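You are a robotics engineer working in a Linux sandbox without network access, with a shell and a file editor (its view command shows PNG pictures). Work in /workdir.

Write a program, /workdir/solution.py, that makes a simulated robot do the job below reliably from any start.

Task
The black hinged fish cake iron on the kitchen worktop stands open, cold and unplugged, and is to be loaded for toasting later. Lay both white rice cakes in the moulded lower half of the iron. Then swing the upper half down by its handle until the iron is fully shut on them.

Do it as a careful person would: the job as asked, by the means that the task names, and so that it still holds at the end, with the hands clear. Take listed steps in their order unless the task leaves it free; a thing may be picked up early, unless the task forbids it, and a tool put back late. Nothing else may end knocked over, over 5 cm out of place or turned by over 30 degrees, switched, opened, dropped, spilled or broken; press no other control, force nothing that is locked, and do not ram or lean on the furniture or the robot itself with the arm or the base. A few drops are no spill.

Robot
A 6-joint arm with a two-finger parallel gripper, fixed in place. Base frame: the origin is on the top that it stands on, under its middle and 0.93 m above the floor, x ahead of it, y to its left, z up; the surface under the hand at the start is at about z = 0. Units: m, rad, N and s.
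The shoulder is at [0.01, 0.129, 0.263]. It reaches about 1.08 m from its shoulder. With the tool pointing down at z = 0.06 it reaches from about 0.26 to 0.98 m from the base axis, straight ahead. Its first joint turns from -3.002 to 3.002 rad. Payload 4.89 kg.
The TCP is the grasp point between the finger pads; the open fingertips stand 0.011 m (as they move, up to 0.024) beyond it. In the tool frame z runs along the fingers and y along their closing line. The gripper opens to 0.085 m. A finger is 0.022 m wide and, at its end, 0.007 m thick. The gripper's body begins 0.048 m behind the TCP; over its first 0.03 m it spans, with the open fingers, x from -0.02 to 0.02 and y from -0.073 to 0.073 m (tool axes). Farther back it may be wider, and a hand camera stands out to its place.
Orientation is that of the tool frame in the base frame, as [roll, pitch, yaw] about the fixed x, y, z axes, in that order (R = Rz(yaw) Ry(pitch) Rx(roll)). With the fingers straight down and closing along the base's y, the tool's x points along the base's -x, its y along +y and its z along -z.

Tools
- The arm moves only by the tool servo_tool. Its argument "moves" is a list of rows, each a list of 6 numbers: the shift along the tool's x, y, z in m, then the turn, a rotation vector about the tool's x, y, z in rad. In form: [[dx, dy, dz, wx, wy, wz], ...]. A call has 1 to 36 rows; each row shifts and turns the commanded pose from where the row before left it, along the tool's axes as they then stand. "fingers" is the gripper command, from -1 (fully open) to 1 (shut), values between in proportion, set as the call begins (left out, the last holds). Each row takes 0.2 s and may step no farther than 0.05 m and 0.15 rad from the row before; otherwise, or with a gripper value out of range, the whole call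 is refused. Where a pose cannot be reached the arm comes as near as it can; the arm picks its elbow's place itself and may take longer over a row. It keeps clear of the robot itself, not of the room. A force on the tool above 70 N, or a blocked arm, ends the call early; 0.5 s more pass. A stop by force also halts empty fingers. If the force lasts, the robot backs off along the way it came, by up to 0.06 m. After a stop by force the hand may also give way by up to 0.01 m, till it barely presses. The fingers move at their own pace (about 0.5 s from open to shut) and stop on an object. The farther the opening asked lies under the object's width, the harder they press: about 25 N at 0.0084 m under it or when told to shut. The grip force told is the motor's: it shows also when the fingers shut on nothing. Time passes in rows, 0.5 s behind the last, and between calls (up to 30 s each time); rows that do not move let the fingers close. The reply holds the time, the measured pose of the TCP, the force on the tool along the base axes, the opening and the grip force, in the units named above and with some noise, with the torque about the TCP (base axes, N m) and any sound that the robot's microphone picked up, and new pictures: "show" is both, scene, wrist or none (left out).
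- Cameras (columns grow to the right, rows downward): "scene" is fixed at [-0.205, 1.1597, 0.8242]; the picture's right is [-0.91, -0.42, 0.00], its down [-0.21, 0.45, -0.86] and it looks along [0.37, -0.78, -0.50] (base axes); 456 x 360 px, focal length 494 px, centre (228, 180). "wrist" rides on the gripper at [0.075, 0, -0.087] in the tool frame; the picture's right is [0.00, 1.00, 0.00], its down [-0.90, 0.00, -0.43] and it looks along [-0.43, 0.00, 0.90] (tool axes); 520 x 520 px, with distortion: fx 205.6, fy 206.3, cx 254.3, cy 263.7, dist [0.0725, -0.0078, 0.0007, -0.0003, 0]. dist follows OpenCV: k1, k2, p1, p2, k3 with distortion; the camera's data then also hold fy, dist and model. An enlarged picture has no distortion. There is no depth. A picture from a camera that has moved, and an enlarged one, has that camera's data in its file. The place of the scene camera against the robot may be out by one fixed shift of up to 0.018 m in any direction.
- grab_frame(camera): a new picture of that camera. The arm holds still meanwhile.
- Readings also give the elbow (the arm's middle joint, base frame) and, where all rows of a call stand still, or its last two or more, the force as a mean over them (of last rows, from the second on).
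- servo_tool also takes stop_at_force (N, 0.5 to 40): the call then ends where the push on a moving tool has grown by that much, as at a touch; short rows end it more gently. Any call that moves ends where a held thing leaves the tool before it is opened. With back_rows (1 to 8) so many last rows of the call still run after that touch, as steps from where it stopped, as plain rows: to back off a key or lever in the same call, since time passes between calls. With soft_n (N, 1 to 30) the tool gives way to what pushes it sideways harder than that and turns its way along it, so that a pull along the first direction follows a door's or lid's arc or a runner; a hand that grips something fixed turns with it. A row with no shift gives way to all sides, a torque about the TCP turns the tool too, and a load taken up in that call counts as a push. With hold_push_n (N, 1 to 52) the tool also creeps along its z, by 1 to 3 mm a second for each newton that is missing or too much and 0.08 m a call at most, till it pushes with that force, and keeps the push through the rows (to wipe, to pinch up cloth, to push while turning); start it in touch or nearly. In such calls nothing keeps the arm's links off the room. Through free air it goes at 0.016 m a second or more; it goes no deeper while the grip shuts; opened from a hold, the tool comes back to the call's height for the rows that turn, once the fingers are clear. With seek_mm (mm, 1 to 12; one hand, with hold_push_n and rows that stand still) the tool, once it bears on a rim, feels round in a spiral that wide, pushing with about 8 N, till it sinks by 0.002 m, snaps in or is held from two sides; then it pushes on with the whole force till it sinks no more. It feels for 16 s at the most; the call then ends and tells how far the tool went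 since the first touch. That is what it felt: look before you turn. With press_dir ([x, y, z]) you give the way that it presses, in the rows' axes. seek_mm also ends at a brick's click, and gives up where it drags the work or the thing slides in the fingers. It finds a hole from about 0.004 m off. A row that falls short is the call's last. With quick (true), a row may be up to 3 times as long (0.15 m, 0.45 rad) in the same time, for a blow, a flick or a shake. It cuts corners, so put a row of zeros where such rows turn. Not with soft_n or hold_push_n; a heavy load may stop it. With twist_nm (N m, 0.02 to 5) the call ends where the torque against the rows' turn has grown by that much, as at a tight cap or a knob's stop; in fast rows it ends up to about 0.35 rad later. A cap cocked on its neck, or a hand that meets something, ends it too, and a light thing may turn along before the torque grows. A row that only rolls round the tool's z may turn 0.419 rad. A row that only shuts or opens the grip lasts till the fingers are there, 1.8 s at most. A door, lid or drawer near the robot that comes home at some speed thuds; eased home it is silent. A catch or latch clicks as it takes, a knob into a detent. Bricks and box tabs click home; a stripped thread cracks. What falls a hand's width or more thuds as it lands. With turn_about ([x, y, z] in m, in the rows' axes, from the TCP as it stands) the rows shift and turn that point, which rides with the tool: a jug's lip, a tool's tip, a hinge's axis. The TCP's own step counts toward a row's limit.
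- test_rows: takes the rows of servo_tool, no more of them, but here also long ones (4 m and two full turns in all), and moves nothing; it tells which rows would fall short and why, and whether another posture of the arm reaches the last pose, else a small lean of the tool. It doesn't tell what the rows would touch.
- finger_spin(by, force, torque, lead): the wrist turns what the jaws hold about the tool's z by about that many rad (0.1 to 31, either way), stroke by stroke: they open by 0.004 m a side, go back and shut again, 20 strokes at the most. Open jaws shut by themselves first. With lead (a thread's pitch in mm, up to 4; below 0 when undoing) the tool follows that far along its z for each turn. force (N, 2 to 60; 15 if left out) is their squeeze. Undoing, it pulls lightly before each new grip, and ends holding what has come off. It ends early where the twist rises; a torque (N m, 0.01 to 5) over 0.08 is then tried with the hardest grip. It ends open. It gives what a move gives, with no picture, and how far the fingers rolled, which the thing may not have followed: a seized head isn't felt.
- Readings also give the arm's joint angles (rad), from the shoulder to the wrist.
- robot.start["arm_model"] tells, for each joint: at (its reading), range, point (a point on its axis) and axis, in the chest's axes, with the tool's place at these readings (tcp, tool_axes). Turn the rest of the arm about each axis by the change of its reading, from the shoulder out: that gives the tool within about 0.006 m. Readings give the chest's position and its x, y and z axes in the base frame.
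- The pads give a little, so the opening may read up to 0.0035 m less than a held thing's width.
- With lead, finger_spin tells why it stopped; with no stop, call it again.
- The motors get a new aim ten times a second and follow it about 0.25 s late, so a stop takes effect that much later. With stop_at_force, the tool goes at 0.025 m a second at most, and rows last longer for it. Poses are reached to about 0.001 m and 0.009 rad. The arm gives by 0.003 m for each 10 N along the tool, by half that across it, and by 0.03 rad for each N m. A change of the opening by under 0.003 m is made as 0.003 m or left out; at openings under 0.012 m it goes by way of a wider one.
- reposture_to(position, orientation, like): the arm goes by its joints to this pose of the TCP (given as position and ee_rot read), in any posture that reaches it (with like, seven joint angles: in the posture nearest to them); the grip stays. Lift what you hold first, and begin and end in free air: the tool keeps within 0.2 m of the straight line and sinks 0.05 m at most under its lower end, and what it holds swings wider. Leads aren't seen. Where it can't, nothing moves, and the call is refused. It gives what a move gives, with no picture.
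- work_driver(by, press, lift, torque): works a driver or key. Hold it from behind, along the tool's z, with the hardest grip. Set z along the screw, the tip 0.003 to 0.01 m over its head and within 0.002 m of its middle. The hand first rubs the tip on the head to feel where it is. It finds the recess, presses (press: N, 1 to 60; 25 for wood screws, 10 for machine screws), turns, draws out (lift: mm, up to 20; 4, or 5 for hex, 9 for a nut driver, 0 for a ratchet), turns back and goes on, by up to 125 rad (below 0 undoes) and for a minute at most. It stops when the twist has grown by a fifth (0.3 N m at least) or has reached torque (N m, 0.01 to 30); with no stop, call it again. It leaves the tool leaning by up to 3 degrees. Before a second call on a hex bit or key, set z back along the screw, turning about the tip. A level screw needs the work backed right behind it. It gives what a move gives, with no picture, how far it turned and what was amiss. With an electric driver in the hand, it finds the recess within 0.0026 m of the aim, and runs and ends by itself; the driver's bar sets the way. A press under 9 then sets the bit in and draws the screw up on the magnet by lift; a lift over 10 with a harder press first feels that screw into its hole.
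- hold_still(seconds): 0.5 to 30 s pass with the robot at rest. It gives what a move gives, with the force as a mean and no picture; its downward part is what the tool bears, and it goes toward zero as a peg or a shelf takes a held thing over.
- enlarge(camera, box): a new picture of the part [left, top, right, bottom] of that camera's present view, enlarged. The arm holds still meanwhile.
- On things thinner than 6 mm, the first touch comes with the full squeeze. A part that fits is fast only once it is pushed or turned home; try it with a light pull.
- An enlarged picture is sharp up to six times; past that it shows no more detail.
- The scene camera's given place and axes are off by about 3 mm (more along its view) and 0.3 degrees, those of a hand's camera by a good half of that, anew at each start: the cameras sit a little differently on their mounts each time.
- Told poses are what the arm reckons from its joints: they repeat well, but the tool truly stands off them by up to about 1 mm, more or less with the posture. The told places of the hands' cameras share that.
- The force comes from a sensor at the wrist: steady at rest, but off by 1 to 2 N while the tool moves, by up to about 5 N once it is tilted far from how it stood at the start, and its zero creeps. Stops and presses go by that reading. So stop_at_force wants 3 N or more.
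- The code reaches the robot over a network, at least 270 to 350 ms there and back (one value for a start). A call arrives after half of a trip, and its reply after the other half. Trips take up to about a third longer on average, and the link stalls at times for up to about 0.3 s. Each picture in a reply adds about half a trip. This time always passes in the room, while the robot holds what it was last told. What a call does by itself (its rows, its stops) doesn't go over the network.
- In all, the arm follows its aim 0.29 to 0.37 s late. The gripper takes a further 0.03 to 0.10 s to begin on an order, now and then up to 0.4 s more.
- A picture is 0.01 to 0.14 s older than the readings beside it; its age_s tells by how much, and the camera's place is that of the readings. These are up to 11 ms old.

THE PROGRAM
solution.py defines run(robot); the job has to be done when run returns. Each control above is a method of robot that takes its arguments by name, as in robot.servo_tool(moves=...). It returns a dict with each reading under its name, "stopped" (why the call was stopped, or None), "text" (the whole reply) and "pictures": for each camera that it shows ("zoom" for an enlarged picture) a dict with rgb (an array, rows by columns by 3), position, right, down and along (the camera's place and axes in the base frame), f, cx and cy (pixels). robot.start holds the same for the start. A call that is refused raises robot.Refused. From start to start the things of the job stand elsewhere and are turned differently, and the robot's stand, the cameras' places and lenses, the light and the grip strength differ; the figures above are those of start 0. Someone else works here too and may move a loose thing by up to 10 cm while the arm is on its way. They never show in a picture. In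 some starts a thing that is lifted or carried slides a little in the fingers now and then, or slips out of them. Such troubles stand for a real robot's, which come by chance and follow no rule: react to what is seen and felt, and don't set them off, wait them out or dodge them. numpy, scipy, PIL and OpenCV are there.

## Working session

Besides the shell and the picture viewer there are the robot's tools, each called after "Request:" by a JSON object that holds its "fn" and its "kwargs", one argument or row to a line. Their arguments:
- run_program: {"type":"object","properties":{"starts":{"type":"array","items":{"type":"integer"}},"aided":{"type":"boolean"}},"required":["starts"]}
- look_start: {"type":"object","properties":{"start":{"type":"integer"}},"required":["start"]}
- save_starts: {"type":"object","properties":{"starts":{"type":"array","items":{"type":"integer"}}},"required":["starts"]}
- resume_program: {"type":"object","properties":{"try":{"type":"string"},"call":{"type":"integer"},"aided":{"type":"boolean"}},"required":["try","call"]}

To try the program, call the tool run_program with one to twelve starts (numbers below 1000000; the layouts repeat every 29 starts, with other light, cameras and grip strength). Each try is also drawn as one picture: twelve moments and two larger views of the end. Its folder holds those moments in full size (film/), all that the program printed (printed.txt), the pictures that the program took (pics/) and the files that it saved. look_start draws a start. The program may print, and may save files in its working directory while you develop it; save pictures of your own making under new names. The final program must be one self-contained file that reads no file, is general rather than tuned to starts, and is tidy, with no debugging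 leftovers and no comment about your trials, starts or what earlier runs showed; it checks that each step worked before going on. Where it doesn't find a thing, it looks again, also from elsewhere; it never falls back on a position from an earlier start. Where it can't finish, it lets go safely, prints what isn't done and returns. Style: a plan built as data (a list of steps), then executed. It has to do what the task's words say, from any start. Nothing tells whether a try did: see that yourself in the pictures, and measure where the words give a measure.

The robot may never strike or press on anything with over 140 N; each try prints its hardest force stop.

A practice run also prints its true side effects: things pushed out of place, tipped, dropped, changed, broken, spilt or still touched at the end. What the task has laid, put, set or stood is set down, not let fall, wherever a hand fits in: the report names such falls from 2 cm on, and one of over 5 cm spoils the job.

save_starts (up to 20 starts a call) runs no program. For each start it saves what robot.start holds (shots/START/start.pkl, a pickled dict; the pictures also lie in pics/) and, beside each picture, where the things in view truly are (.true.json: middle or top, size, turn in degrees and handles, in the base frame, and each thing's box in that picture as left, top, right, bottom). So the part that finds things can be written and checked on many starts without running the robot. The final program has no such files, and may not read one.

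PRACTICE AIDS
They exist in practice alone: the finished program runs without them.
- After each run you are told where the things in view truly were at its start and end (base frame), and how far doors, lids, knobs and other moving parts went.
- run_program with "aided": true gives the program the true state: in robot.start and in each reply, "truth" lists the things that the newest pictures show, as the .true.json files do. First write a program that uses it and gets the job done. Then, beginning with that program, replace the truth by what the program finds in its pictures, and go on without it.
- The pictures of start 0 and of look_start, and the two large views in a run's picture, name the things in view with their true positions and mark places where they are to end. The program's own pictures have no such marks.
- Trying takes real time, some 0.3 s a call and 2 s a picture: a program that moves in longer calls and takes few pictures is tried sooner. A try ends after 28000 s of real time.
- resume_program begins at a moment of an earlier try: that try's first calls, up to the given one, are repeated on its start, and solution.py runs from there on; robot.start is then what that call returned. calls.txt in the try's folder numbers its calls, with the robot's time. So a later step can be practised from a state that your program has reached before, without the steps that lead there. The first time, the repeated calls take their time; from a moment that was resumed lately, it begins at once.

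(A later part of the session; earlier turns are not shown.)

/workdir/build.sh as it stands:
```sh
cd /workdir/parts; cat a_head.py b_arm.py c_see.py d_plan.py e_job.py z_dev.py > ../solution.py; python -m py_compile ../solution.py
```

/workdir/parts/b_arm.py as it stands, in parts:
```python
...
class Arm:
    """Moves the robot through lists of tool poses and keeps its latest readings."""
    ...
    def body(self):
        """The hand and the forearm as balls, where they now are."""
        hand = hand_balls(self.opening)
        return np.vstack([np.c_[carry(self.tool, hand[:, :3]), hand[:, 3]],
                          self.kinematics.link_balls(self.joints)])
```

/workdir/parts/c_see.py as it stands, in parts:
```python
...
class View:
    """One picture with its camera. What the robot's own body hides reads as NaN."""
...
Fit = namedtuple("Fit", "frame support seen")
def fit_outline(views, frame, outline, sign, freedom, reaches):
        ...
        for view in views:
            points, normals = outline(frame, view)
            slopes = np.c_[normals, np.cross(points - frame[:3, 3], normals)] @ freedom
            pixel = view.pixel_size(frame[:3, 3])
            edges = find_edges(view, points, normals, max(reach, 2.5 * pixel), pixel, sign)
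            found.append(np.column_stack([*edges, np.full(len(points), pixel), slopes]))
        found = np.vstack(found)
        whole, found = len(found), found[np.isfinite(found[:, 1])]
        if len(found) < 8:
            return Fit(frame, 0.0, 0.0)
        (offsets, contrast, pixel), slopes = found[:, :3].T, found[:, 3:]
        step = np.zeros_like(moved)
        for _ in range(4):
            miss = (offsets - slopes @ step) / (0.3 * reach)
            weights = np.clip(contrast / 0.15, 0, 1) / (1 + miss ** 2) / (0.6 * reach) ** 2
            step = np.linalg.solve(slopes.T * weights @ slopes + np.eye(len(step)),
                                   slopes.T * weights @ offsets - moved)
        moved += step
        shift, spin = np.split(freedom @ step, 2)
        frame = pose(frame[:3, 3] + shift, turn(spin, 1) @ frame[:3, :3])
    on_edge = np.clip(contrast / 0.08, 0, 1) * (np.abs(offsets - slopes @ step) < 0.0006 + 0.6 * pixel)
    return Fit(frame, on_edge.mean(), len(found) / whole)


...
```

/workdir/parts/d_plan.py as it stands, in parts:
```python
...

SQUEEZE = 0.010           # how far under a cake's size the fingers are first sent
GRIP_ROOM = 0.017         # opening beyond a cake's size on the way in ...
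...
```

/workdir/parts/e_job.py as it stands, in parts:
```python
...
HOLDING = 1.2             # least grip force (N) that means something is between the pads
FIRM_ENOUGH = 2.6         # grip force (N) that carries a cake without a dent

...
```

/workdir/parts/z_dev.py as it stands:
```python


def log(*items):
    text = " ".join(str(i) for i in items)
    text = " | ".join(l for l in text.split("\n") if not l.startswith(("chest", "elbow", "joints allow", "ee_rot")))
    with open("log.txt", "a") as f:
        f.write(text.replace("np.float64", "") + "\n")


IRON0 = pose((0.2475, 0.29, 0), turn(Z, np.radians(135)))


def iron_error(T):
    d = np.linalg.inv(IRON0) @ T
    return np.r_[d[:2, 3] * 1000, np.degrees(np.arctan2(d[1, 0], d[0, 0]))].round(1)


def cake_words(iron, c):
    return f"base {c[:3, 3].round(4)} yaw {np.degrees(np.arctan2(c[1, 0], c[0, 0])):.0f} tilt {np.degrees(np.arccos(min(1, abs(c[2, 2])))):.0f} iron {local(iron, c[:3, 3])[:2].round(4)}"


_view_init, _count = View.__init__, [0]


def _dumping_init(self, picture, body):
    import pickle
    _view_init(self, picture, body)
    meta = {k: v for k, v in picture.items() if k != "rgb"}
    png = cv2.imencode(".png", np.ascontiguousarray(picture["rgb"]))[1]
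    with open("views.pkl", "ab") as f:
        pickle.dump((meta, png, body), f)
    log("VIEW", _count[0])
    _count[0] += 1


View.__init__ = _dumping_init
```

```bash
cd /workdir; cat > lg.py <<'E'
import sys,re
for d in sys.argv[1:]:
    if d.startswith('-'): continue
    print('==',d)
    for l in open(d+'/log.txt'):
        l=l.rstrip()
        if l.startswith(('follow','fingers')):
            if '-v' not in sys.argv and not re.search('leant|stopp|left the|slip|thud|click|short|hardest',l) and l.startswith('follow'): continue
            l=re.sub(r'\| (clock|moment|joint angles|position)[^|]*','',l)
        elif l.startswith(('cake fit','VIEW','marks')) and '-v' not in sys.argv: continue
        print(l[:260])
E
python lg.py runs/008_start0 -v
```

```text
== runs/008_start0
VIEW 0
VIEW 1
VIEW 2
VIEW 3
marks [0.115 0.109 0.162] 0.0006 [-1.2  2.   0. ]
spotted [-1.2  2.   0. ] ((1.631882850614698), np.float32(0.7908069))
follow 13 {'fingers': -1.0} [0.001  0.0071] clock: 13.6 | wrist_force: [-0.1, 0.1, -0.2] | width: 0.0853 | grip_force: 0.1 
VIEW 4
marks [0.118 0.121 0.174] 0.0007 [ 0.8 -0.5  0. ]
iron [ 0.8 -0.5  0. ]
cake fit [-0.04  -0.173  0.03 ] [-0.0523 -0.186   0.008 ] [1.   0.92] True
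cake fit [ 0.062 -0.173  0.03 ] [ 0.0598 -0.1784  0.008 ] [1. 1.] True
follow 9 {'fingers': -1.0} [0.0006 0.0079] clock: 18.4 | wrist_force: [-0.3, -0.1, 0.5] | width: 0.0853 | grip_force: 0.0 
VIEW 5
cake fit [-0.045 -0.184  0.012] [-0.0521 -0.186   0.008 ] [1.   0.98] True
cake fit [ 0.062 -0.178  0.012] [ 0.0598 -0.1785  0.008 ] [1. 1.] True
cakes ['base [0.4156 0.3856 0.008 ] yaw 40 tilt 0 iron [-0.0521 -0.186 ]', 'base [0.3311 0.4595 0.008 ] yaw -0 tilt 0 iron [ 0.0598 -0.1785]']
transfer -0.11700882915290195 1 0.06 15.999999999999995
follow 22 {'fingers': -0.8117647058823527} [0.0007 0.0023] clock: 29.0 | wrist_force: [0.5, 0.1, -0.7] | width: 0.0772 | grip_force: 0.0 
follow 3 {} [0.0006 0.0023] clock: 30.5 | wrist_force: [0.1, -0.2, 0.0] | width: 0.0772 | grip_force: 0.0 
VIEW 6
hover base [0.3316 0.4559 0.008 ] yaw -0 tilt 0 iron [ 0.057  -0.1764] ((1.0), 1.0) 0.0035754026992859673 0.00267948855479804
follow 11 {'stop_at_force': 4} [0.0009 0.0033] clock: 34.4 | wrist_force: [0.0, -0.4, -0.5] | width: 0.0772 | grip_force: 0.1 
fingers 0.053 clock: 36.2 | wrist_force: [-0.4, 0.4, 2.4] | mean force: [-0.39, 0.13, 1.84] | width: 0.0543 | grip_force: 2.3 
fingers 0.049999999999999996 clock: 37.8 | wrist_force: [-0.7, -0.8, 3.7] | mean force: [-0.45, -0.38, 2.77] | width: 0.0521 | grip_force: 4.2 
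follow 7 {} [0.001  0.0054] clock: 40.1 | wrist_force: [-0.4, -0.1, -1.3] | width: 0.0516 | grip_force: 3.3 
follow 8 {} [0.0013 0.0047] clock: 43.3 | wrist_force: [0.5, 0.0, -1.0] | width: 0.0516 | grip_force: 3.8 
VIEW 7
in hand ((0.7407407407407407), 0.675) [ 0.0015 -0.0012  0.0009] [-0.2 -0.8 -0.1]
follow 15 {'stop_at_force': 3} [0.0023 0.0058] clock: 48.0 | wrist_force: [0.1, -0.2, 0.5] | width: 0.0516 | grip_force: 3.7 | stopped in row 15: the force on the tool changed by as much as was asked; the commanded pose now lies on the row's line, as far along
fingers 0.068 clock: 49.8 | wrist_force: [0.2, -0.2, 0.1] | mean force: [0.3, -0.14, 0.13] | width: 0.0683 | grip_force: 0.1 
follow 5 {} [0.0008 0.0092] clock: 51.8 | wrist_force: [-0.1, -0.1, -0.4] | width: 0.0683 | grip_force: 0.0 
follow 30 {'fingers': -1.0} [0.0011 0.0047] clock: 59.1 | wrist_force: [-0.2, -0.7, -0.5] | width: 0.0853 | grip_force: 0.1 
VIEW 8
marks [0.12  0.125 0.176] 0.001 [ 0.5 -0.7  0.2]
iron [ 0.5 -0.7  0.2]
cake fit [ 0.037 -0.     0.03 ] [ 0.0375 -0.0001  0.046 ] [1. 1.] True
cake fit [-0.049 -0.187  0.012] [-0.0528 -0.1855  0.008 ] [1.  0.9] True
follow 9 {'fingers': -1.0} [0.0017 0.0083] clock: 63.6 | wrist_force: [-0.4, 0.0, 0.1] | width: 0.0853 | grip_force: 0.0 
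VIEW 9
cake fit [-0.049 -0.187  0.012] [-0.0526 -0.1859  0.008 ] [1.   0.95] True
cake fit [0.034 0.003 0.03 ] [ 0.0376 -0.0012  0.046 ] [0.88 0.8 ] True
cakes ['base [0.416  0.3856 0.008 ] yaw 40 tilt 0 iron [-0.0526 -0.1859]', 'base [0.2218 0.3181 0.046 ] yaw 46 tilt 0 iron [ 0.0376 -0.0012]']
transfer -0.8539916846464715 -1 0.06 32.49883186954399
follow 30 {'fingers': -0.8117647058823527} [0.0011 0.0046] clock: 74.5 | wrist_force: [0.3, 0.6, -0.2] | width: 0.0772 | grip_force: 0.2 
follow 3 {} [0.0012 0.0047] clock: 76.0 | wrist_force: [0.0, 0.0, -0.1] | width: 0.0772 | grip_force: 0.0 
VIEW 10
hover base [0.4181 0.3834 0.008 ] yaw 41 tilt 0 iron [-0.0556 -0.1858] ((1.0), 1.0) 0.0030367901035909246 0.010371827365499985
follow 12 {'stop_at_force': 4} [0.0018 0.0053] clock: 80.1 | wrist_force: [0.4, 0.4, 0.0] | width: 0.0772 | grip_force: 0.1 
fingers 0.053 clock: 82.0 | wrist_force: [0.0, 1.0, 2.6] | mean force: [-0.12, 0.7, 2.03] | width: 0.0543 | grip_force: 2.3 
fingers 0.049999999999999996 clock: 83.6 | wrist_force: [-0.9, 1.1, 3.4] | mean force: [-0.85, 1.26, 3.35] | width: 0.0516 | grip_force: 4.6 
follow 7 {} [0.002  0.0072] clock: 86.0 | wrist_force: [0.2, 0.2, -0.9] | width: 0.0516 | grip_force: 3.9 
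follow 8 {} [0.0004 0.009 ] clock: 89.0 | wrist_force: [-0.2, 0.3, -0.6] | width: 0.0516 | grip_force: 4.3 
VIEW 11
in hand ((0.8333333333333334), 0.6666666666666666) [ 0.0013 -0.0006  0.0003] [ 1.2 -1.2  0.1]
follow 15 {'stop_at_force': 3} [0.0046 0.0059] clock: 93.3 | wrist_force: [0.2, 0.3, -0.5] | width: 0.0513 | grip_force: 4.0 | stopped in row 15: the force on the tool changed by as much as was asked; the commanded pose now lies on the row's line, as far along
fingers 0.068 clock: 95.1 | wrist_force: [0.0, 0.1, 0.3] | mean force: [0.24, 0.22, 0.03] | width: 0.068 | grip_force: 0.1 
follow 5 {} [0.0007 0.0035] clock: 97.1 | wrist_force: [0.4, 0.1, -0.1] | width: 0.068 | grip_force: 0.0 
follow 30 {'fingers': -1.0} [0.0006 0.0049] clock: 104.5 | wrist_force: [0.0, -0.3, 0.1] | width: 0.0848 | grip_force: 0.0 
VIEW 12
marks [0.124 0.12  0.172] 0.001 [ 0.7 -0.5  0.2]
iron [ 0.7 -0.5  0.2]
cake fit [ 0.037 -0.     0.03 ] [ 0.0375 -0.0001  0.046 ] [1. 1.] True
cake fit [-0.037  0.     0.05 ] [-0.0311  0.0003  0.046 ] [0.98 1.  ] True
follow 8 {'fingers': -1.0} [0.0006 0.0064] clock: 109.5 | wrist_force: [-0.2, -0.7, 0.1] | width: 0.0848 | grip_force: 0.1 
VIEW 13
cake fit [-0.031  0.     0.05 ] [-0.0309 -0.0005  0.046 ] [0.83 0.98] True
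cake fit [0.04  0.003 0.05 ] [ 0.0379 -0.0007  0.046 ] [0.95 1.  ] True
cake fit [0.144 0.045 0.05 ] [0.1413 0.0447 0.049 ] [0.4  0.85] True
cake fit [ 0.144 -0.091  0.012] [ 0.1349 -0.0925  0.0101] [0.48 1.  ] True
cake fit [-0.055 -0.373  0.07 ] [-0.065  -0.3724  0.008 ] [0.38 0.74] False
cake fit [-0.071 -0.26   0.07 ] [-0.0664 -0.2565  0.0765] [0.61 0.85] False
cake fit [-0.106 -0.316  0.012] [-1.181e-01 -3.187e-01 -2.000e-04] [0.68 0.59] True
cakes ['base [0.221  0.3181 0.046 ] yaw 45 tilt 0 iron [ 0.0379 -0.0007]', 'base [0.2696 0.2694 0.046 ] yaw 47 tilt 0 iron [-0.0309 -0.0005]']
follow 16 {'fingers': 0.05882352941176472} [0.0012 0.0031] clock: 119.6 | wrist_force: [0.5, 0.3, -0.4] | width: 0.0405 | grip_force: 0.0 
VIEW 14
lid before ((1.7540558982543013), np.float32(0.7743087))
follow 12 {'stop_at_force': 6} [0.0009 0.0027] clock: 124.4 | wrist_force: [0.2, 0.0, -0.2] | width: 0.0405 | grip_force: 0.0 
fingers 0 clock: 126.4 | wrist_force: [1.0, -1.0, 2.5] | mean force: [0.69, -0.7, 1.98] | width: 0.0135 | grip_force: 24.8 
follow 35 {} [0.0005 0.0051] clock: 134.3 | wrist_force: [1.4, 1.5, -1.4] | width: 0.0135 | grip_force: 24.8 
follow 18 {'stop_at_force': 8} [0.0144 0.0134] clock: 138.1 | wrist_force: [0.6, 0.8, 0.6] | width: 0.0135 | grip_force: 24.9 | stopped in row 15: the force on the tool changed by as much as was asked; the commanded pose now lies on the row's line, as far alon
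lid felt -0.23041270732134414
fingers 0.03 clock: 139.9 | wrist_force: [0.7, 0.6, 0.0] | mean force: [0.65, 0.76, 0.06] | width: 0.0305 | grip_force: 0.1 
follow 5 {} [0.0005 0.0022] clock: 141.9 | wrist_force: [0.6, 0.1, 0.0] | width: 0.0305 | grip_force: 0.2 
VIEW 15
follow 15 {'fingers': -1.0} [0.0007 0.005 ] clock: 146.9 | wrist_force: [-0.2, -0.4, 0.0] | width: 0.0853 | grip_force: 0.1 
VIEW 16
lid after ((0.03490658503988659), np.float32(0.79504126)) ((0.026179938779914945), np.float32(0.75624496)) ((0.03490658503988659), np.float32(0.7674006))
```

View /workdir/runs/008_start0/film.png

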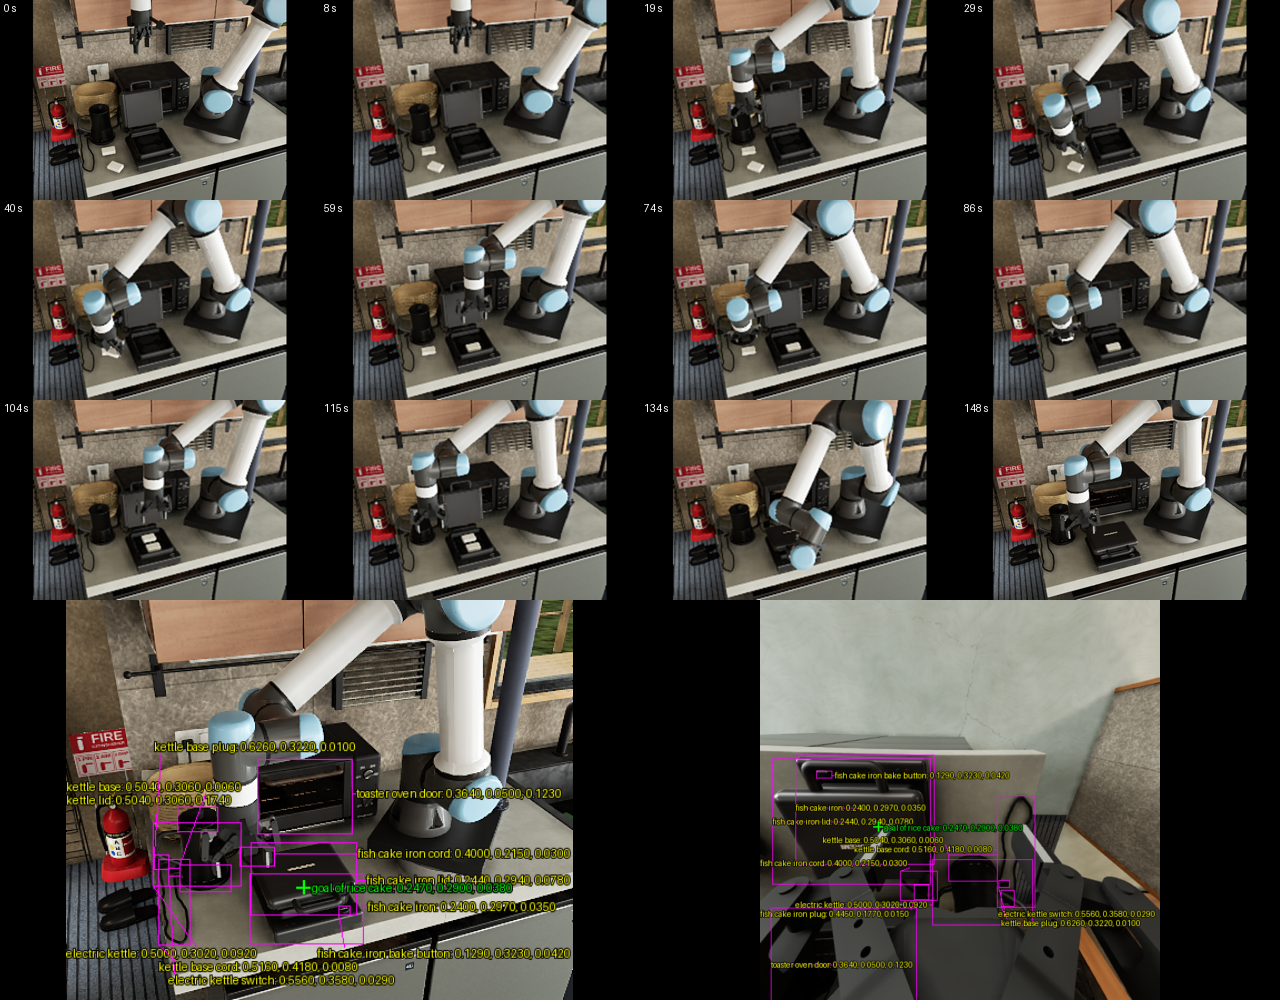

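```bash
cd /workdir; python - <<'E'
d=open('parts/d_plan.py').read()
d=d.replace("SQUEEZE = 0.010           # how far under a cake's size the fingers are first sent","SQUEEZE = 0.0085          # how far under a cake's size the fingers usually end")
open('parts/d_plan.py','w').write(d)
e=open('parts/e_job.py').read()
e=e.replace("FIRM_ENOUGH = 2.6","FIRM_ENOUGH = 2.4")
open('parts/e_job.py','w').write(e)
c=open('parts/c_see.py').read()
c=c.replace('''        if len(found) < 8:
            return Fit(frame, 0.0, 0.0)''','''        if len(found) < 8:
            return Fit(frame, 0.0, 0.0)''')
c=c.replace("    on_edge = np.clip","    on_edge = np.clip")
open('parts/c_see.py','w').write(c)
z=open('parts/z_dev.py').read()
z+='''

def _view(self, camera="wrist"):
    reply = self.robot.grab_frame(camera=camera)
    truth = reply.get("truth") or []
    things = truth.get("things", truth) if isinstance(truth, dict) else truth
    try:
        words = [(t["centre"], t.get("yaw"), t.get("tilt")) for t in things if t["name"] == "rice cake"]
    except Exception:
        words = str(truth)[:600]
    view = View(reply["pictures"][camera], self.body())
    log("  truth", words)
    return view


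Arm.view = _view
'''
open('parts/z_dev.py','w').write(z)
E
sh build.sh
```

```text
(no output)
```

Request:
{"fn": "run_program", "kwargs": {
  "starts": [1,2,7,11,12,21],
  "aided": true
}}

```text
start 1: the program ran to its end; ended at 215 s after 132 calls; force stops 0; side effects: none; picture: runs/009_start1/film.png
truly, at the start (base frame, m): rice cake middle [0.304, 0.445, 0.008], turned -135.0 degrees; fish cake iron top [0.247, 0.29, 0.038], turned -135.0 degrees; rice cake middle [0.39, 0.404, 0.008], turned -95.0 degrees; fish cake iron lid middle [0.333, 0.205, 0.168], turned to 100.0 degrees (shut 0.0, open 100.0)
truly, at the end (base frame, m): rice cake middle [0.23, 0.312, 0.046], turned -134.0 degrees; fish cake iron top [0.247, 0.29, 0.038], turned -135.0 degrees; rice cake middle [0.276, 0.266, 0.046], turned -135.0 degrees; fish cake iron lid middle [0.333, 0.205, 0.168], turned to 100.0 degrees (shut 0.0, open 100.0); kettle lid middle [0.504, 0.306, 0.174], turned -135.0 degrees; fish cake iron middle [0.24, 0.297, 0.035], turned -135.0 degrees; electric kettle middle [0.5, 0.302, 0.092], turned -135.0 degrees; kettle base cord middle [0.516, 0.418, 0.008]; electric kettle switch middle [0.556, 0.358, 0.029], turned to 0.1 degrees (shut 0.0, open 18.0); fish cake iron bake button middle [0.129, 0.323, 0.042], slid to -0.0 (shut 0.0, open 0.003); kettle base middle [0.504, 0.306, 0.006], turned -135.0 degrees; fish cake iron cord middle [0.4, 0.215, 0.03]; fish cake iron plug middle [0.445, 0.177, 0.015], turned -135.0 degrees; kettle base plug middle [0.626, 0.322, 0.01], turned 45.0 degrees; toaster oven door middle [0.364, 0.05, 0.123], turned to -0.0 degrees (shut 0.0, open 88.0)
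truly, parts that move: fish cake iron lid turns from 0 (shut) to 100 (open) degrees: 100 at the start, 100 to 100 on the way, 100 at the end; fish cake iron bake button slides from 0 (shut) to 3 (open) mm: -0 at the start, -0 to -0 on the way, -0 at the end; toaster oven door turns from 0 (shut) to 88 (open) degrees: -0 at the start, -0 to -0 on the way, -0 at the end; electric kettle switch turns from 0 (shut) to 18 (open) degrees: 0.1 at the start, 0.1 to 0.1 on the way, 0.1 at the end; toaster oven heat dial turns from 0 (shut) to 210 (open) degrees: 0 at the start, 0 to 0 on the way, 0 at the end; toaster oven timer dial turns from 0 (shut) to 270 (open) degrees: 0 at the start, 0 to 0 on the way, 0 at the end; toaster oven crumb tray slides from 0 (shut) to 150 (open) mm: 0 at the start, 0 to 0 on the way, 0 at the end
done: find the open iron and both rice cakes
done: lay the first rice cake in the mould
  trouble: the rice cake has been moved
  trouble: there is no clear way for the arm
  trouble: no loose rice cake is to be seen
  trouble: there is no clear way for the arm
  trouble: no loose rice cake is to be seen
  trouble: there is no clear way for the arm
  trouble: no loose rice cake is to be seen
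  return _methods._mean(a, axis=axis, dtype=dtype,
  ret = ret.dtype.type(ret / rcount)
  trouble: the rice cake has been moved
  trouble: there is no clear way for the arm
  trouble: no loose rice cake is to be seen
  trouble: there is no clear way for the arm
  trouble: no loose rice cake is to be seen
NOT done: lay the second rice cake in the mould; swing the lid shut by its handle and take the hand clear

start 2: the program ran to its end; ended at 148 s after 63 calls; force stops 0; side effects: none; picture: runs/009_start2/film.png
truly, at the start (base frame, m): rice cake middle [0.317, 0.509, 0.008], turned 12.0 degrees; fish cake iron top [0.247, 0.29, 0.038], turned -135.0 degrees; rice cake middle [0.415, 0.407, 0.008], turned -58.0 degrees; fish cake iron lid middle [0.333, 0.205, 0.168], turned to 100.0 degrees (shut 0.0, open 100.0); fish cake iron bake button middle [0.129, 0.323, 0.042], slid to -0.0 (shut 0.0, open 0.003); fish cake iron middle [0.24, 0.297, 0.035], turned -135.0 degrees
truly, at the end (base frame, m): rice cake middle [0.221, 0.309, 0.046], turned 46.0 degrees; fish cake iron top [0.246, 0.29, 0.038], turned -134.0 degrees; rice cake middle [0.27, 0.262, 0.046], turned 33.0 degrees; fish cake iron lid middle [0.242, 0.294, 0.078], turned to -0.0 degrees (shut 0.0, open 100.0); fish cake iron middle [0.239, 0.297, 0.035], turned -134.0 degrees; fish cake iron bake button middle [0.128, 0.321, 0.042], slid to -0.0 (shut 0.0, open 0.003); kettle lid middle [0.504, 0.306, 0.174], turned -135.0 degrees; electric kettle middle [0.5, 0.302, 0.092], turned -135.0 degrees; kettle base cord middle [0.516, 0.418, 0.008]; fish cake iron cord middle [0.4, 0.215, 0.03]; kettle base middle [0.504, 0.306, 0.006], turned -135.0 degrees; electric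 kettle switch middle [0.556, 0.358, 0.029], turned to 0.1 degrees (shut 0.0, open 18.0); fish cake iron plug middle [0.445, 0.177, 0.015], turned -135.0 degrees; kettle base plug middle [0.626, 0.322, 0.01], turned 45.0 degrees; toaster oven door middle [0.364, 0.05, 0.123], turned to -0.0 degrees (shut 0.0, open 88.0)
truly, parts that move: fish cake iron lid turns from 0 (shut) to 100 (open) degrees: 100 at the start, -0 to 100 on the way, -0 at the end; fish cake iron bake button slides from 0 (shut) to 3 (open) mm: -0 at the start, -0 to -0 on the way, -0 at the end; toaster oven door turns from 0 (shut) to 88 (open) degrees: -0 at the start, -0 to -0 on the way, -0 at the end; electric kettle switch turns from 0 (shut) to 18 (open) degrees: 0.1 at the start, 0.1 to 0.1 on the way, 0.1 at the end; toaster oven heat dial turns from 0 (shut) to 210 (open) degrees: 0 at the start, 0 to 0 on the way, 0 at the end; toaster oven timer dial turns from 0 (shut) to 270 (open) degrees: 0 at the start, 0 to 0 on the way, 0 at the end; toaster oven crumb tray slides from 0 (shut) to 150 (open) mm: 0 at the start, 0 to 0 on the way, 0 at the end
done: find the open iron and both rice cakes
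done: lay the first rice cake in the mould
  return _methods._mean(a, axis=axis, dtype=dtype,
  ret = ret.dtype.type(ret / rcount)
done: lay the second rice cake in the mould
done: swing the lid shut by its handle and take the hand clear

start 7: the program ran to its end; ended at 178 s after 74 calls; force stops 0; side effects: none; picture: runs/009_start7/film.png
truly, at the start (base frame, m): rice cake middle [0.332, 0.426, 0.008], turned -93.0 degrees; fish cake iron top [0.247, 0.29, 0.038], turned -135.0 degrees; rice cake middle [0.353, 0.516, 0.008], turned -135.0 degrees; fish cake iron lid middle [0.333, 0.205, 0.168], turned to 100.0 degrees (shut 0.0, open 100.0); kettle lid middle [0.504, 0.306, 0.174], turned -135.0 degrees
truly, at the end (base frame, m): rice cake middle [0.267, 0.269, 0.046], turned -90.0 degrees; fish cake iron top [0.247, 0.29, 0.038], turned -135.0 degrees; rice cake middle [0.225, 0.31, 0.046], turned -135.0 degrees; fish cake iron lid middle [0.243, 0.294, 0.078], turned to -0.0 degrees (shut 0.0, open 100.0); fish cake iron middle [0.24, 0.297, 0.035], turned -135.0 degrees; fish cake iron bake button middle [0.129, 0.323, 0.042], slid to -0.0 (shut 0.0, open 0.003); kettle lid middle [0.504, 0.306, 0.174], turned -135.0 degrees; electric kettle middle [0.5, 0.302, 0.092], turned -135.0 degrees; kettle base cord middle [0.516, 0.418, 0.008]; fish cake iron cord middle [0.4, 0.215, 0.03]; kettle base middle [0.504, 0.306, 0.006], turned -135.0 degrees; electric kettle switch middle [0.556, 0.358, 0.029], turned to 0.1 degrees (shut 0.0, open 18.0); fish cake iron plug middle [0.445, 0.177, 0.015], turned -135.0 degrees; kettle base plug middle [0.626, 0.322, 0.01], turned 45.0 degrees; toaster oven door middle [0.364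, 0.05, 0.123], turned to -0.0 degrees (shut 0.0, open 88.0)
truly, parts that move: fish cake iron lid turns from 0 (shut) to 100 (open) degrees: 100 at the start, -0 to 100 on the way, -0 at the end; fish cake iron bake button slides from 0 (shut) to 3 (open) mm: -0 at the start, -0 to -0 on the way, -0 at the end; toaster oven door turns from 0 (shut) to 88 (open) degrees: -0 at the start, -0 to -0 on the way, -0 at the end; electric kettle switch turns from 0 (shut) to 18 (open) degrees: 0.1 at the start, 0.1 to 0.1 on the way, 0.1 at the end; toaster oven heat dial turns from 0 (shut) to 210 (open) degrees: 0 at the start, 0 to 0 on the way, 0 at the end; toaster oven timer dial turns from 0 (shut) to 270 (open) degrees: 0 at the start, 0 to 0 on the way, 0 at the end; toaster oven crumb tray slides from 0 (shut) to 150 (open) mm: 0 at the start, 0 to 0 on the way, 0 at the end
done: find the open iron and both rice cakes
done: lay the first rice cake in the mould
  trouble: the rice cake has been moved
  return _methods._mean(a, axis=axis, dtype=dtype,
  ret = ret.dtype.type(ret / rcount)
done: lay the second rice cake in the mould
done: swing the lid shut by its handle and take the hand clear

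start 11: the program ran to its end; ended at 179 s after 79 calls; force stops 0; side effects: none; picture: runs/009_start11/film.png
truly, at the start (base frame, m): rice cake middle [0.387, 0.363, 0.008], turned -142.0 degrees; fish cake iron top [0.247, 0.29, 0.038], turned -135.0 degrees; rice cake middle [0.293, 0.456, 0.008], turned 160.0 degrees; fish cake iron lid middle [0.333, 0.205, 0.168], turned to 100.0 degrees (shut 0.0, open 100.0); fish cake iron bake button middle [0.129, 0.323, 0.042], slid to -0.0 (shut 0.0, open 0.003)
truly, at the end (base frame, m): rice cake middle [0.272, 0.269, 0.046], turned -118.0 degrees; fish cake iron top [0.247, 0.29, 0.038], turned -135.0 degrees; rice cake middle [0.226, 0.313, 0.046], turned -134.0 degrees; fish cake iron lid middle [0.243, 0.294, 0.078], turned to -0.0 degrees (shut 0.0, open 100.0); fish cake iron middle [0.24, 0.297, 0.035], turned -135.0 degrees; fish cake iron bake button middle [0.129, 0.323, 0.042], slid to -0.0 (shut 0.0, open 0.003); kettle lid middle [0.504, 0.306, 0.174], turned -135.0 degrees; electric kettle middle [0.5, 0.302, 0.092], turned -135.0 degrees; kettle base cord middle [0.516, 0.418, 0.008]; fish cake iron cord middle [0.4, 0.215, 0.03]; kettle base middle [0.504, 0.306, 0.006], turned -135.0 degrees; electric kettle switch middle [0.556, 0.358, 0.029], turned to 0.1 degrees (shut 0.0, open 18.0); fish cake iron plug middle [0.445, 0.177, 0.015], turned -135.0 degrees; kettle base plug middle [0.626, 0.322, 0.01], turned 45.0 degrees; toaster oven door middle [0.364, 0.05, 0.123], turned to -0.0 degrees (shut 0.0, open 88.0)
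truly, parts that move: fish cake iron lid turns from 0 (shut) to 100 (open) degrees: 100 at the start, -0 to 100 on the way, -0 at the end; fish cake iron bake button slides from 0 (shut) to 3 (open) mm: -0 at the start, -0 to -0 on the way, -0 at the end; toaster oven door turns from 0 (shut) to 88 (open) degrees: -0 at the start, -0 to -0 on the way, -0 at the end; electric kettle switch turns from 0 (shut) to 18 (open) degrees: 0.1 at the start, 0.1 to 0.1 on the way, 0.1 at the end; toaster oven crumb tray slides from 0 (shut) to 150 (open) mm: 0 at the start, 0 to 0 on the way, 0 at the end; toaster oven timer dial turns from 0 (shut) to 270 (open) degrees: 0 at the start, 0 to 0 on the way, 0 at the end; toaster oven heat dial turns from 0 (shut) to 210 (open) degrees: 0 at the start, 0 to 0 on the way, 0 at the end
done: find the open iron and both rice cakes
done: lay the first rice cake in the mould
  trouble: the fingers found no rice cake
  return _methods._mean(a, axis=axis, dtype=dtype,
  ret = ret.dtype.type(ret / rcount)
done: lay the second rice cake in the mould
done: swing the lid shut by its handle and take the hand clear

start 12: the program ran to its end; ended at 153 s after 65 calls; force stops 0; side effects: mochi broken; picture: runs/009_start12/film.png
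truly, at the start (base frame, m): rice cake middle [0.405, 0.398, 0.008], turned -83.0 degrees; fish cake iron top [0.247, 0.29, 0.038], turned -135.0 degrees; rice cake middle [0.308, 0.443, 0.008], turned -2.0 degrees; fish cake iron lid middle [0.333, 0.205, 0.168], turned to 100.0 degrees (shut 0.0, open 100.0); fish cake iron bake button middle [0.129, 0.323, 0.042], slid to -0.0 (shut 0.0, open 0.003)
truly, at the end (base frame, m): rice cake middle [0.266, 0.27, 0.046], turned -89.0 degrees; fish cake iron top [0.247, 0.29, 0.038], turned -135.0 degrees; rice cake middle [0.224, 0.314, 0.046], turned 45.0 degrees; fish cake iron lid middle [0.243, 0.294, 0.078], turned to -0.0 degrees (shut 0.0, open 100.0); fish cake iron middle [0.24, 0.297, 0.035], turned -135.0 degrees; fish cake iron bake button middle [0.129, 0.323, 0.042], slid to -0.0 (shut 0.0, open 0.003); kettle lid middle [0.504, 0.306, 0.174], turned -135.0 degrees; electric kettle middle [0.5, 0.302, 0.092], turned -135.0 degrees; kettle base cord middle [0.516, 0.418, 0.008]; fish cake iron cord middle [0.4, 0.215, 0.03]; kettle base middle [0.504, 0.306, 0.006], turned -135.0 degrees; electric kettle switch middle [0.556, 0.358, 0.029], turned to 0.1 degrees (shut 0.0, open 18.0); fish cake iron plug middle [0.445, 0.177, 0.015], turned -135.0 degrees; kettle base plug middle [0.626, 0.322, 0.01], turned 45.0 degrees; toaster oven door middle [0.364, 0.05, 0.123], turned to -0.0 degrees (shut 0.0, open 88.0)
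truly, parts that move: fish cake iron lid turns from 0 (shut) to 100 (open) degrees: 100 at the start, -0 to 100 on the way, -0 at the end; fish cake iron bake button slides from 0 (shut) to 3 (open) mm: -0 at the start, -0 to -0 on the way, -0 at the end; toaster oven door turns from 0 (shut) to 88 (open) degrees: -0 at the start, -0 to -0 on the way, -0 at the end; electric kettle switch turns from 0 (shut) to 18 (open) degrees: 0.1 at the start, 0.1 to 0.1 on the way, 0.1 at the end; toaster oven heat dial turns from 0 (shut) to 210 (open) degrees: 0 at the start, 0 to 0 on the way, 0 at the end; toaster oven timer dial turns from 0 (shut) to 270 (open) degrees: 0 at the start, 0 to 0 on the way, 0 at the end; toaster oven crumb tray slides from 0 (shut) to 150 (open) mm: 0 at the start, 0 to 0 on the way, 0 at the end
done: find the open iron and both rice cakes
done: lay the first rice cake in the mould
  return _methods._mean(a, axis=axis, dtype=dtype,
  ret = ret.dtype.type(ret / rcount)
done: lay the second rice cake in the mould
done: swing the lid shut by its handle and take the hand clear

start 21: the program ran to its end; ended at 179 s after 76 calls; force stops 0; side effects: none; picture: runs/009_start21/film.png
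truly, at the start (base frame, m): rice cake middle [0.348, 0.519, 0.008], turned 32.0 degrees; fish cake iron top [0.247, 0.29, 0.038], turned -135.0 degrees; rice cake middle [0.375, 0.383, 0.008], turned -80.0 degrees; fish cake iron lid middle [0.333, 0.205, 0.168], turned to 100.0 degrees (shut 0.0, open 100.0); kettle lid middle [0.504, 0.306, 0.174], turned -135.0 degrees; fish cake iron middle [0.24, 0.297, 0.035], turned -135.0 degrees; electric kettle middle [0.5, 0.302, 0.092], turned -135.0 degrees; fish cake iron bake button middle [0.129, 0.323, 0.042], slid to -0.0 (shut 0.0, open 0.003); kettle base cord middle [0.516, 0.418, 0.008]; electric kettle switch middle [0.556, 0.358, 0.029], turned to 0.1 degrees (shut 0.0, open 18.0); fish cake iron cord middle [0.4, 0.215, 0.03]; kettle base middle [0.504, 0.306, 0.006], turned -135.0 degrees
truly, at the end (base frame, m): rice cake middle [0.275, 0.263, 0.046], turned 45.0 degrees; fish cake iron top [0.248, 0.29, 0.038], turned -135.0 degrees; rice cake middle [0.226, 0.309, 0.046], turned -134.0 degrees; fish cake iron lid middle [0.244, 0.294, 0.078], turned to -0.0 degrees (shut 0.0, open 100.0); fish cake iron middle [0.24, 0.297, 0.035], turned -135.0 degrees; fish cake iron bake button middle [0.129, 0.323, 0.042], slid to -0.0 (shut 0.0, open 0.003); kettle lid middle [0.504, 0.306, 0.174], turned -135.0 degrees; electric kettle middle [0.5, 0.302, 0.092], turned -135.0 degrees; kettle base cord middle [0.516, 0.418, 0.008]; fish cake iron cord middle [0.4, 0.215, 0.03]; kettle base middle [0.504, 0.306, 0.006], turned -135.0 degrees; electric kettle switch middle [0.556, 0.358, 0.029], turned to 0.1 degrees (shut 0.0, open 18.0); fish cake iron plug middle [0.445, 0.177, 0.015], turned -135.0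 degrees; kettle base plug middle [0.626, 0.322, 0.01], turned 45.0 degrees; toaster oven door middle [0.364, 0.05, 0.123], turned to -0.0 degrees (shut 0.0, open 88.0)
truly, parts that move: fish cake iron lid turns from 0 (shut) to 100 (open) degrees: 100 at the start, -0 to 100 on the way, -0 at the end; fish cake iron bake button slides from 0 (shut) to 3 (open) mm: -0 at the start, -0 to -0 on the way, -0 at the end; electric kettle switch turns from 0 (shut) to 18 (open) degrees: 0.1 at the start, 0.1 to 0.1 on the way, 0.1 at the end; toaster oven door turns from 0 (shut) to 88 (open) degrees: -0 at the start, -0 to -0 on the way, -0 at the end; toaster oven heat dial turns from 0 (shut) to 210 (open) degrees: 0 at the start, 0 to 0 on the way, 0 at the end; toaster oven timer dial turns from 0 (shut) to 270 (open) degrees: 0 at the start, 0 to 0 on the way, 0 at the end; toaster oven crumb tray slides from 0 (shut) to 150 (open) mm: 0 at the start, 0 to 0 on the way, 0 at the end
done: find the open iron and both rice cakes
  trouble: the rice cake has been moved
done: lay the first rice cake in the mould
  return _methods._mean(a, axis=axis, dtype=dtype,
  ret = ret.dtype.type(ret / rcount)
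done: lay the second rice cake in the mould
done: swing the lid shut by its handle and take the hand clear
```

```bash
cd /workdir; python lg.py runs/009_start12 runs/009_start1 | cut -c1-230 | sed 's/| mean force[^|]*//; s/wrist_force/F/' | head -90
```

```text
== runs/009_start12
  truth [([0.405, 0.398, 0.008], -83.0, 0), ([0.308, 0.443, 0.008], -2.0, 0)]
  truth [([0.405, 0.398, 0.008], -83.0, 0), ([0.308, 0.443, 0.008], -2.0, 0)]
spotted [-2.   1.   0.3] ((-0.017453292519943295), np.float32(0.6712538))
  truth [([0.405, 0.398, 0.008], -83.0, 0), ([0.308, 0.443, 0.008], -2.0, 0)]
iron [-0.2  0.6  0.3]
  truth [([0.405, 0.398, 0.008], -83.0, 0), ([0.308, 0.443, 0.008], -2.0, 0)]
cakes ['base [0.4052 0.3987 0.008 ] yaw 97 tilt 0 iron [-0.0353 -0.1888]', 'base [0.3077 0.4432 0.008 ] yaw -2 tilt 0 iron [ 0.0652 -0.1518]']
transfer -1.8864782869018533 -1 0.04 32.0
  truth [([0.405, 0.398, 0.008], -83.0, 0), ([0.308, 0.443, 0.008], -2.0, 0)]
hover base [0.4063 0.398  0.008 ] yaw 98 tilt 0 iron [-0.0366 -0.1891] ((1.0), 1.0) 0.0013634816830277565 0.0044890248924438075
fingers 0.0345 clock: 41.9 | F: [0.3, -0.4, 4.2] | width: 0.0353 | grip_force: 2.8 
  truth [([0.267, 0.27, 0.087], -89.0, 0), ([0.308, 0.443, 0.008], -2.0, 0)]
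in hand ((0.9), 0.5555555555555556) [ 0.0011 -0.0014 -0.0003] [-0.2 -2.3 -1.1]
follow 16 {'stop_at_force': 3} [0.0014 0.0078] clock: 52.4 | F: [0.6, -0.7, 1.5] | width: 0.0347 | grip_force: 2.6 | stopped in row 16: the force on the tool changed by as much as was asked; the commanded pose now lies o
fingers 0.048 clock: 54.1 | F: [0.4, -0.3, 2.0] | width: 0.0483 | grip_force: 0.1 
  truth [([0.267, 0.27, 0.046], -89.0, 0), ([0.308, 0.443, 0.008], -2.0, 0)]
iron [-0.2  0.4  0.3]
  truth [([0.267, 0.27, 0.046], -89.0, 0), ([0.308, 0.443, 0.008], -2.0, 0)]
cakes ['base [0.3078 0.4432 0.008 ] yaw -2 tilt 0 iron [ 0.0651 -0.1517]', 'base [0.2656 0.2695 0.046 ] yaw 91 tilt 0 iron [-0.0271  0.0015]']
transfer -0.5190903182746996 1 0.06 15.999999999999995
  truth [([0.267, 0.27, 0.046], -89.0, 0), ([0.308, 0.443, 0.008], -2.0, 0)]
hover base [0.3093 0.4423 0.008 ] yaw -2 tilt 0 iron [ 0.0633 -0.1522] ((1.0), 1.0) 0.001798532652376164 0.0007094032494972784
fingers 0.0545 clock: 84.3 | F: [0.2, 0.3, 3.2] | width: 0.0549 | grip_force: 1.8 
fingers 0.0515 clock: 85.8 | F: [0.4, -0.7, 1.3] | width: 0.0536 | grip_force: 0.7 | stopped in row 3: the held thing left the tool; the commanded pose is now the measured one
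fingers 0.0485 clock: 87.2 | F: [0.7, -0.5, 1.2] | width: 0.0504 | grip_force: 0.7 | stopped in row 3: the held thing left the tool; the commanded pose is now the measured one
fingers 0.0455 clock: 88.8 | F: [0.7, 0.3, 2.4] | width: 0.0451 | grip_force: 3.7 
  truth [([0.267, 0.27, 0.046], -89.0, 0), ([0.224, 0.314, 0.084], 45.0, 0)]
in hand ((0.702868386135938), 0.65) [0.0023 0.0002 0.0019] [ 0.2  0.1 -0.1]
follow 16 {'stop_at_force': 3} [0.0048 0.0076] clock: 98.7 | F: [-0.4, -0.3, 1.3] | width: 0.0451 | grip_force: 3.1 | stopped in row 15: the force on the tool changed by as much as was asked; the commanded pose now lies 
fingers 0.068 clock: 100.4 | F: [-0.2, -0.3, 1.5] | width: 0.0679 | grip_force: 0.1 
  truth [([0.267, 0.27, 0.046], -89.0, 0), ([0.224, 0.314, 0.046], 45.0, 0)]
iron [0.  1.  0.2]
  truth [([0.267, 0.27, 0.046], -89.0, 0), ([0.224, 0.314, 0.046], 45.0, 0)]
cakes ['base [0.266  0.2691 0.046 ] yaw 91 tilt 0 iron [-0.0279  0.0008]', 'base [0.2217 0.3122 0.046 ] yaw 46 tilt 0 iron [0.0339 0.0014]']
  truth [([0.267, 0.27, 0.046], -89.0, 0), ([0.224, 0.314, 0.046], 45.0, 0)]
lid before ((1.7278759594743862), np.float32(0.79967886))
fingers 0 clock: 132.1 | F: [0.2, -1.1, 6.4] | width: 0.0136 | grip_force: 42.7 
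follow 18 {'stop_at_force': 8} [0.0143 0.0088] clock: 143.8 | F: [-0.6, -1.0, 3.4] | width: 0.0136 | grip_force: 42.8 | stopped in row 14: the force on the tool changed by as much as was asked; the commanded pose now lie
lid felt -0.2656506154317574
fingers 0.03 clock: 145.4 | F: [-0.3, -0.7, 3.1] | width: 0.0301 | grip_force: 0.0 
  truth [([0.266, 0.27, 0.046], -89.0, 0), ([0.224, 0.314, 0.046], 45.0, 0)]
  truth [([0.266, 0.27, 0.046], -89.0, 0), ([0.224, 0.314, 0.046], 45.0, 0)]
lid after ((0.03490658503988659), np.float32(0.78435874)) ((-0.06981317007977318), np.float32(0.7946409)) ((-0.06981317007977318), np.float32(0.749814))
== runs/009_start1
  truth [([0.304, 0.445, 0.008], -135.0, 0), ([0.39, 0.404, 0.008], -95.0, 0)]
  truth [([0.304, 0.445, 0.008], -135.0, 0), ([0.39, 0.404, 0.008], -95.0, 0)]
spotted [ 1.  -2.   0.5] ((1.5271630954950384), np.float32(0.7400815))
  truth [([0.304, 0.445, 0.008], -135.0, 0), ([0.39, 0.404, 0.008], -95.0, 0)]
iron [-0.4 -2.5  0.5]
  truth [([0.304, 0.445, 0.008], -135.0, 0), ([0.39, 0.404, 0.008], -95.0, 0)]
cakes ['base [0.3925 0.4073 0.008 ] yaw 85 tilt 0 iron [-0.0209 -0.1828]', 'base [0.3053 0.4479 0.008 ] yaw 45 tilt 0 iron [ 0.0698 -0.1507]']
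transfer -0.9742125467987514 -1 0.06 32.498831869544006
  truth [([0.304, 0.445, 0.008], -135.0, 0), ([0.39, 0.404, 0.008], -95.0, 0)]
hover base [0.389  0.4037 0.008 ] yaw 85 tilt 0 iron [-0.0208 -0.1778] ((1.0), 1.0) 0.005030983304239602 0.0028943586064446316
fingers 0.0545 clock: 50.9 | F: [-1.2, -0.5, 1.6] | width: 0.0548 | grip_force: 2.6 
follow 7 {} [0.0392 0.0068] clock: 52.4 | F: [-0.4, -0.1, -2.0] | width: 0.0543 | grip_force: 1.3 | stopped in row 4: the held thing left the tool; the commanded pose is now the measured one
  truth [([0.304, 0.445, 0.008], -135.0, 0), ([0.272, 0.269, 0.078], -137.0, 33)]
in hand ((0.875), 0.6666666666666666) [-0.0069 -0.0008  0.0049] [-0.9  2.6  1.3]
follow 16 {'stop_at_force': 3} [0.0034 0.002 ] clock: 60.4 | F: [-0.5, -0.9, 0.5] | width: 0.0543 | grip_force: 2.2 | stopped in row 16: the force on the tool changed by as much as was asked; the commanded pose now lies 
fingers 0.068 clock: 62.2 | F: [-0.6, -1.0, 1.1] | width: 0.068 | grip_force: 0.1 
  truth [([0.304, 0.445, 0.008], -135.0, 0), ([0.276, 0.266, 0.046], -135.0, 0)]
iron [-0.3 -2.3  0.5]
  truth [([0.304, 0.445, 0.008], -135.0, 0), ([0.276, 0.266, 0.046], -135.0, 0)]
cakes ['base [0.2753 0.2703 0.0529] yaw 49 tilt 7 iron [-0.0333 -0.0031]', 'base [0.3054 0.4479 0.008 ] yaw 45 tilt 0 iron [ 0.0696 -0.1509]']
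transfer -2.1464252739135903 1 0.04 17.06044077582757
  truth [([0.352, 0.413, 0.008], -134.0, 0), ([0.276, 0.266, 0.046], -135.0, 0)]
hover base [0.3096 0.4405 0.008 ] yaw 48 tilt 0 iron [ 0.0614 -0.1486] ((0.3193108528736047), 1.0) 0.008589358532093331 0.04107470715373441
TROUBLE the rice cake has been moved
  truth [([0.352, 0.413, 0.008], -134.0, 0), ([0.276, 0.266, 0.046], -135.0, 0)]
iron [-0.1 -2.1  0.4]
  truth [([0.352, 0.413, 0.008], -134.0, 0), ([0.276, 0.266, 0.046], -135.0, 0)]
cakes ['base [0.3545 0.4156 0.008 ] yaw 46 tilt 0 iron [ 0.0122 -0.1625]', 'base [0.2772 0.266  0.046 ] yaw 44 tilt 0 iron [-0.0379 -0.0017]']
transfer -1.356504812717258 1 0.06 24.695504647348653
  truth [([0.352, 0.413, 0.008], -134.0, 0), ([0.276, 0.266, 0.046], -135.0, 0)]
hover base [0.3504 0.4136 0.008 ] yaw 46 tilt 0 iron [ 0.0137 -0.1581] ((0.975), 1.0) 0.004568764551481508 0.002513235835341861
fingers 0.0545 clock: 120.3 | F: [-1.3, -0.2, 3.7] | width: 0.0556 | grip_force: 2.4 
fingers 0.0515 clock: 122.3 | F: [-0.2, -1.0, 2.3] | width: 0.0543 | grip_force: 6.5 | stopped in row 3: the held thing left the tool; the commanded pose is now the measured one
  truth [([0.231, 0.313, 0.086], -131.0, 10), ([0.276, 0.266, 0.046], -135.0, 0)]
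in hand ((0.7649957824187974), 0.75) [ 0.0065  0.0002 -0.001 ] [ 3.1  3.1 -3. ]
follow 16 {'stop_at_force': 3} [0.0028 0.0034] clock: 132.1 | F: [-0.4, -0.8, -0.3] | width: 0.0524 | grip_force: 2.0 | stopped in row 16: the force on the tool changed by as much as was asked; the commanded pose now lie
fingers 0.068 clock: 133.9 | F: [-0.5, -0.7, 0.3] | width: 0.0683 | grip_force: 0.0 
  truth [([0.23, 0.312, 0.046], -134.0, 0), ([0.276, 0.266, 0.046], -135.0, 0)]
iron [-0.2 -2.3  0.5]
TROUBLE there is no clear way for the arm
TROUBLE no loose rice cake is to be seen
  truth [([0.23, 0.312, 0.046], -134.0, 0), ([0.276, 0.266, 0.046], -135.0, 0)]
iron [-0.2 -2.3  0.5]
TROUBLE there is no clear way for the arm
TROUBLE no loose rice cake is to be seen
```

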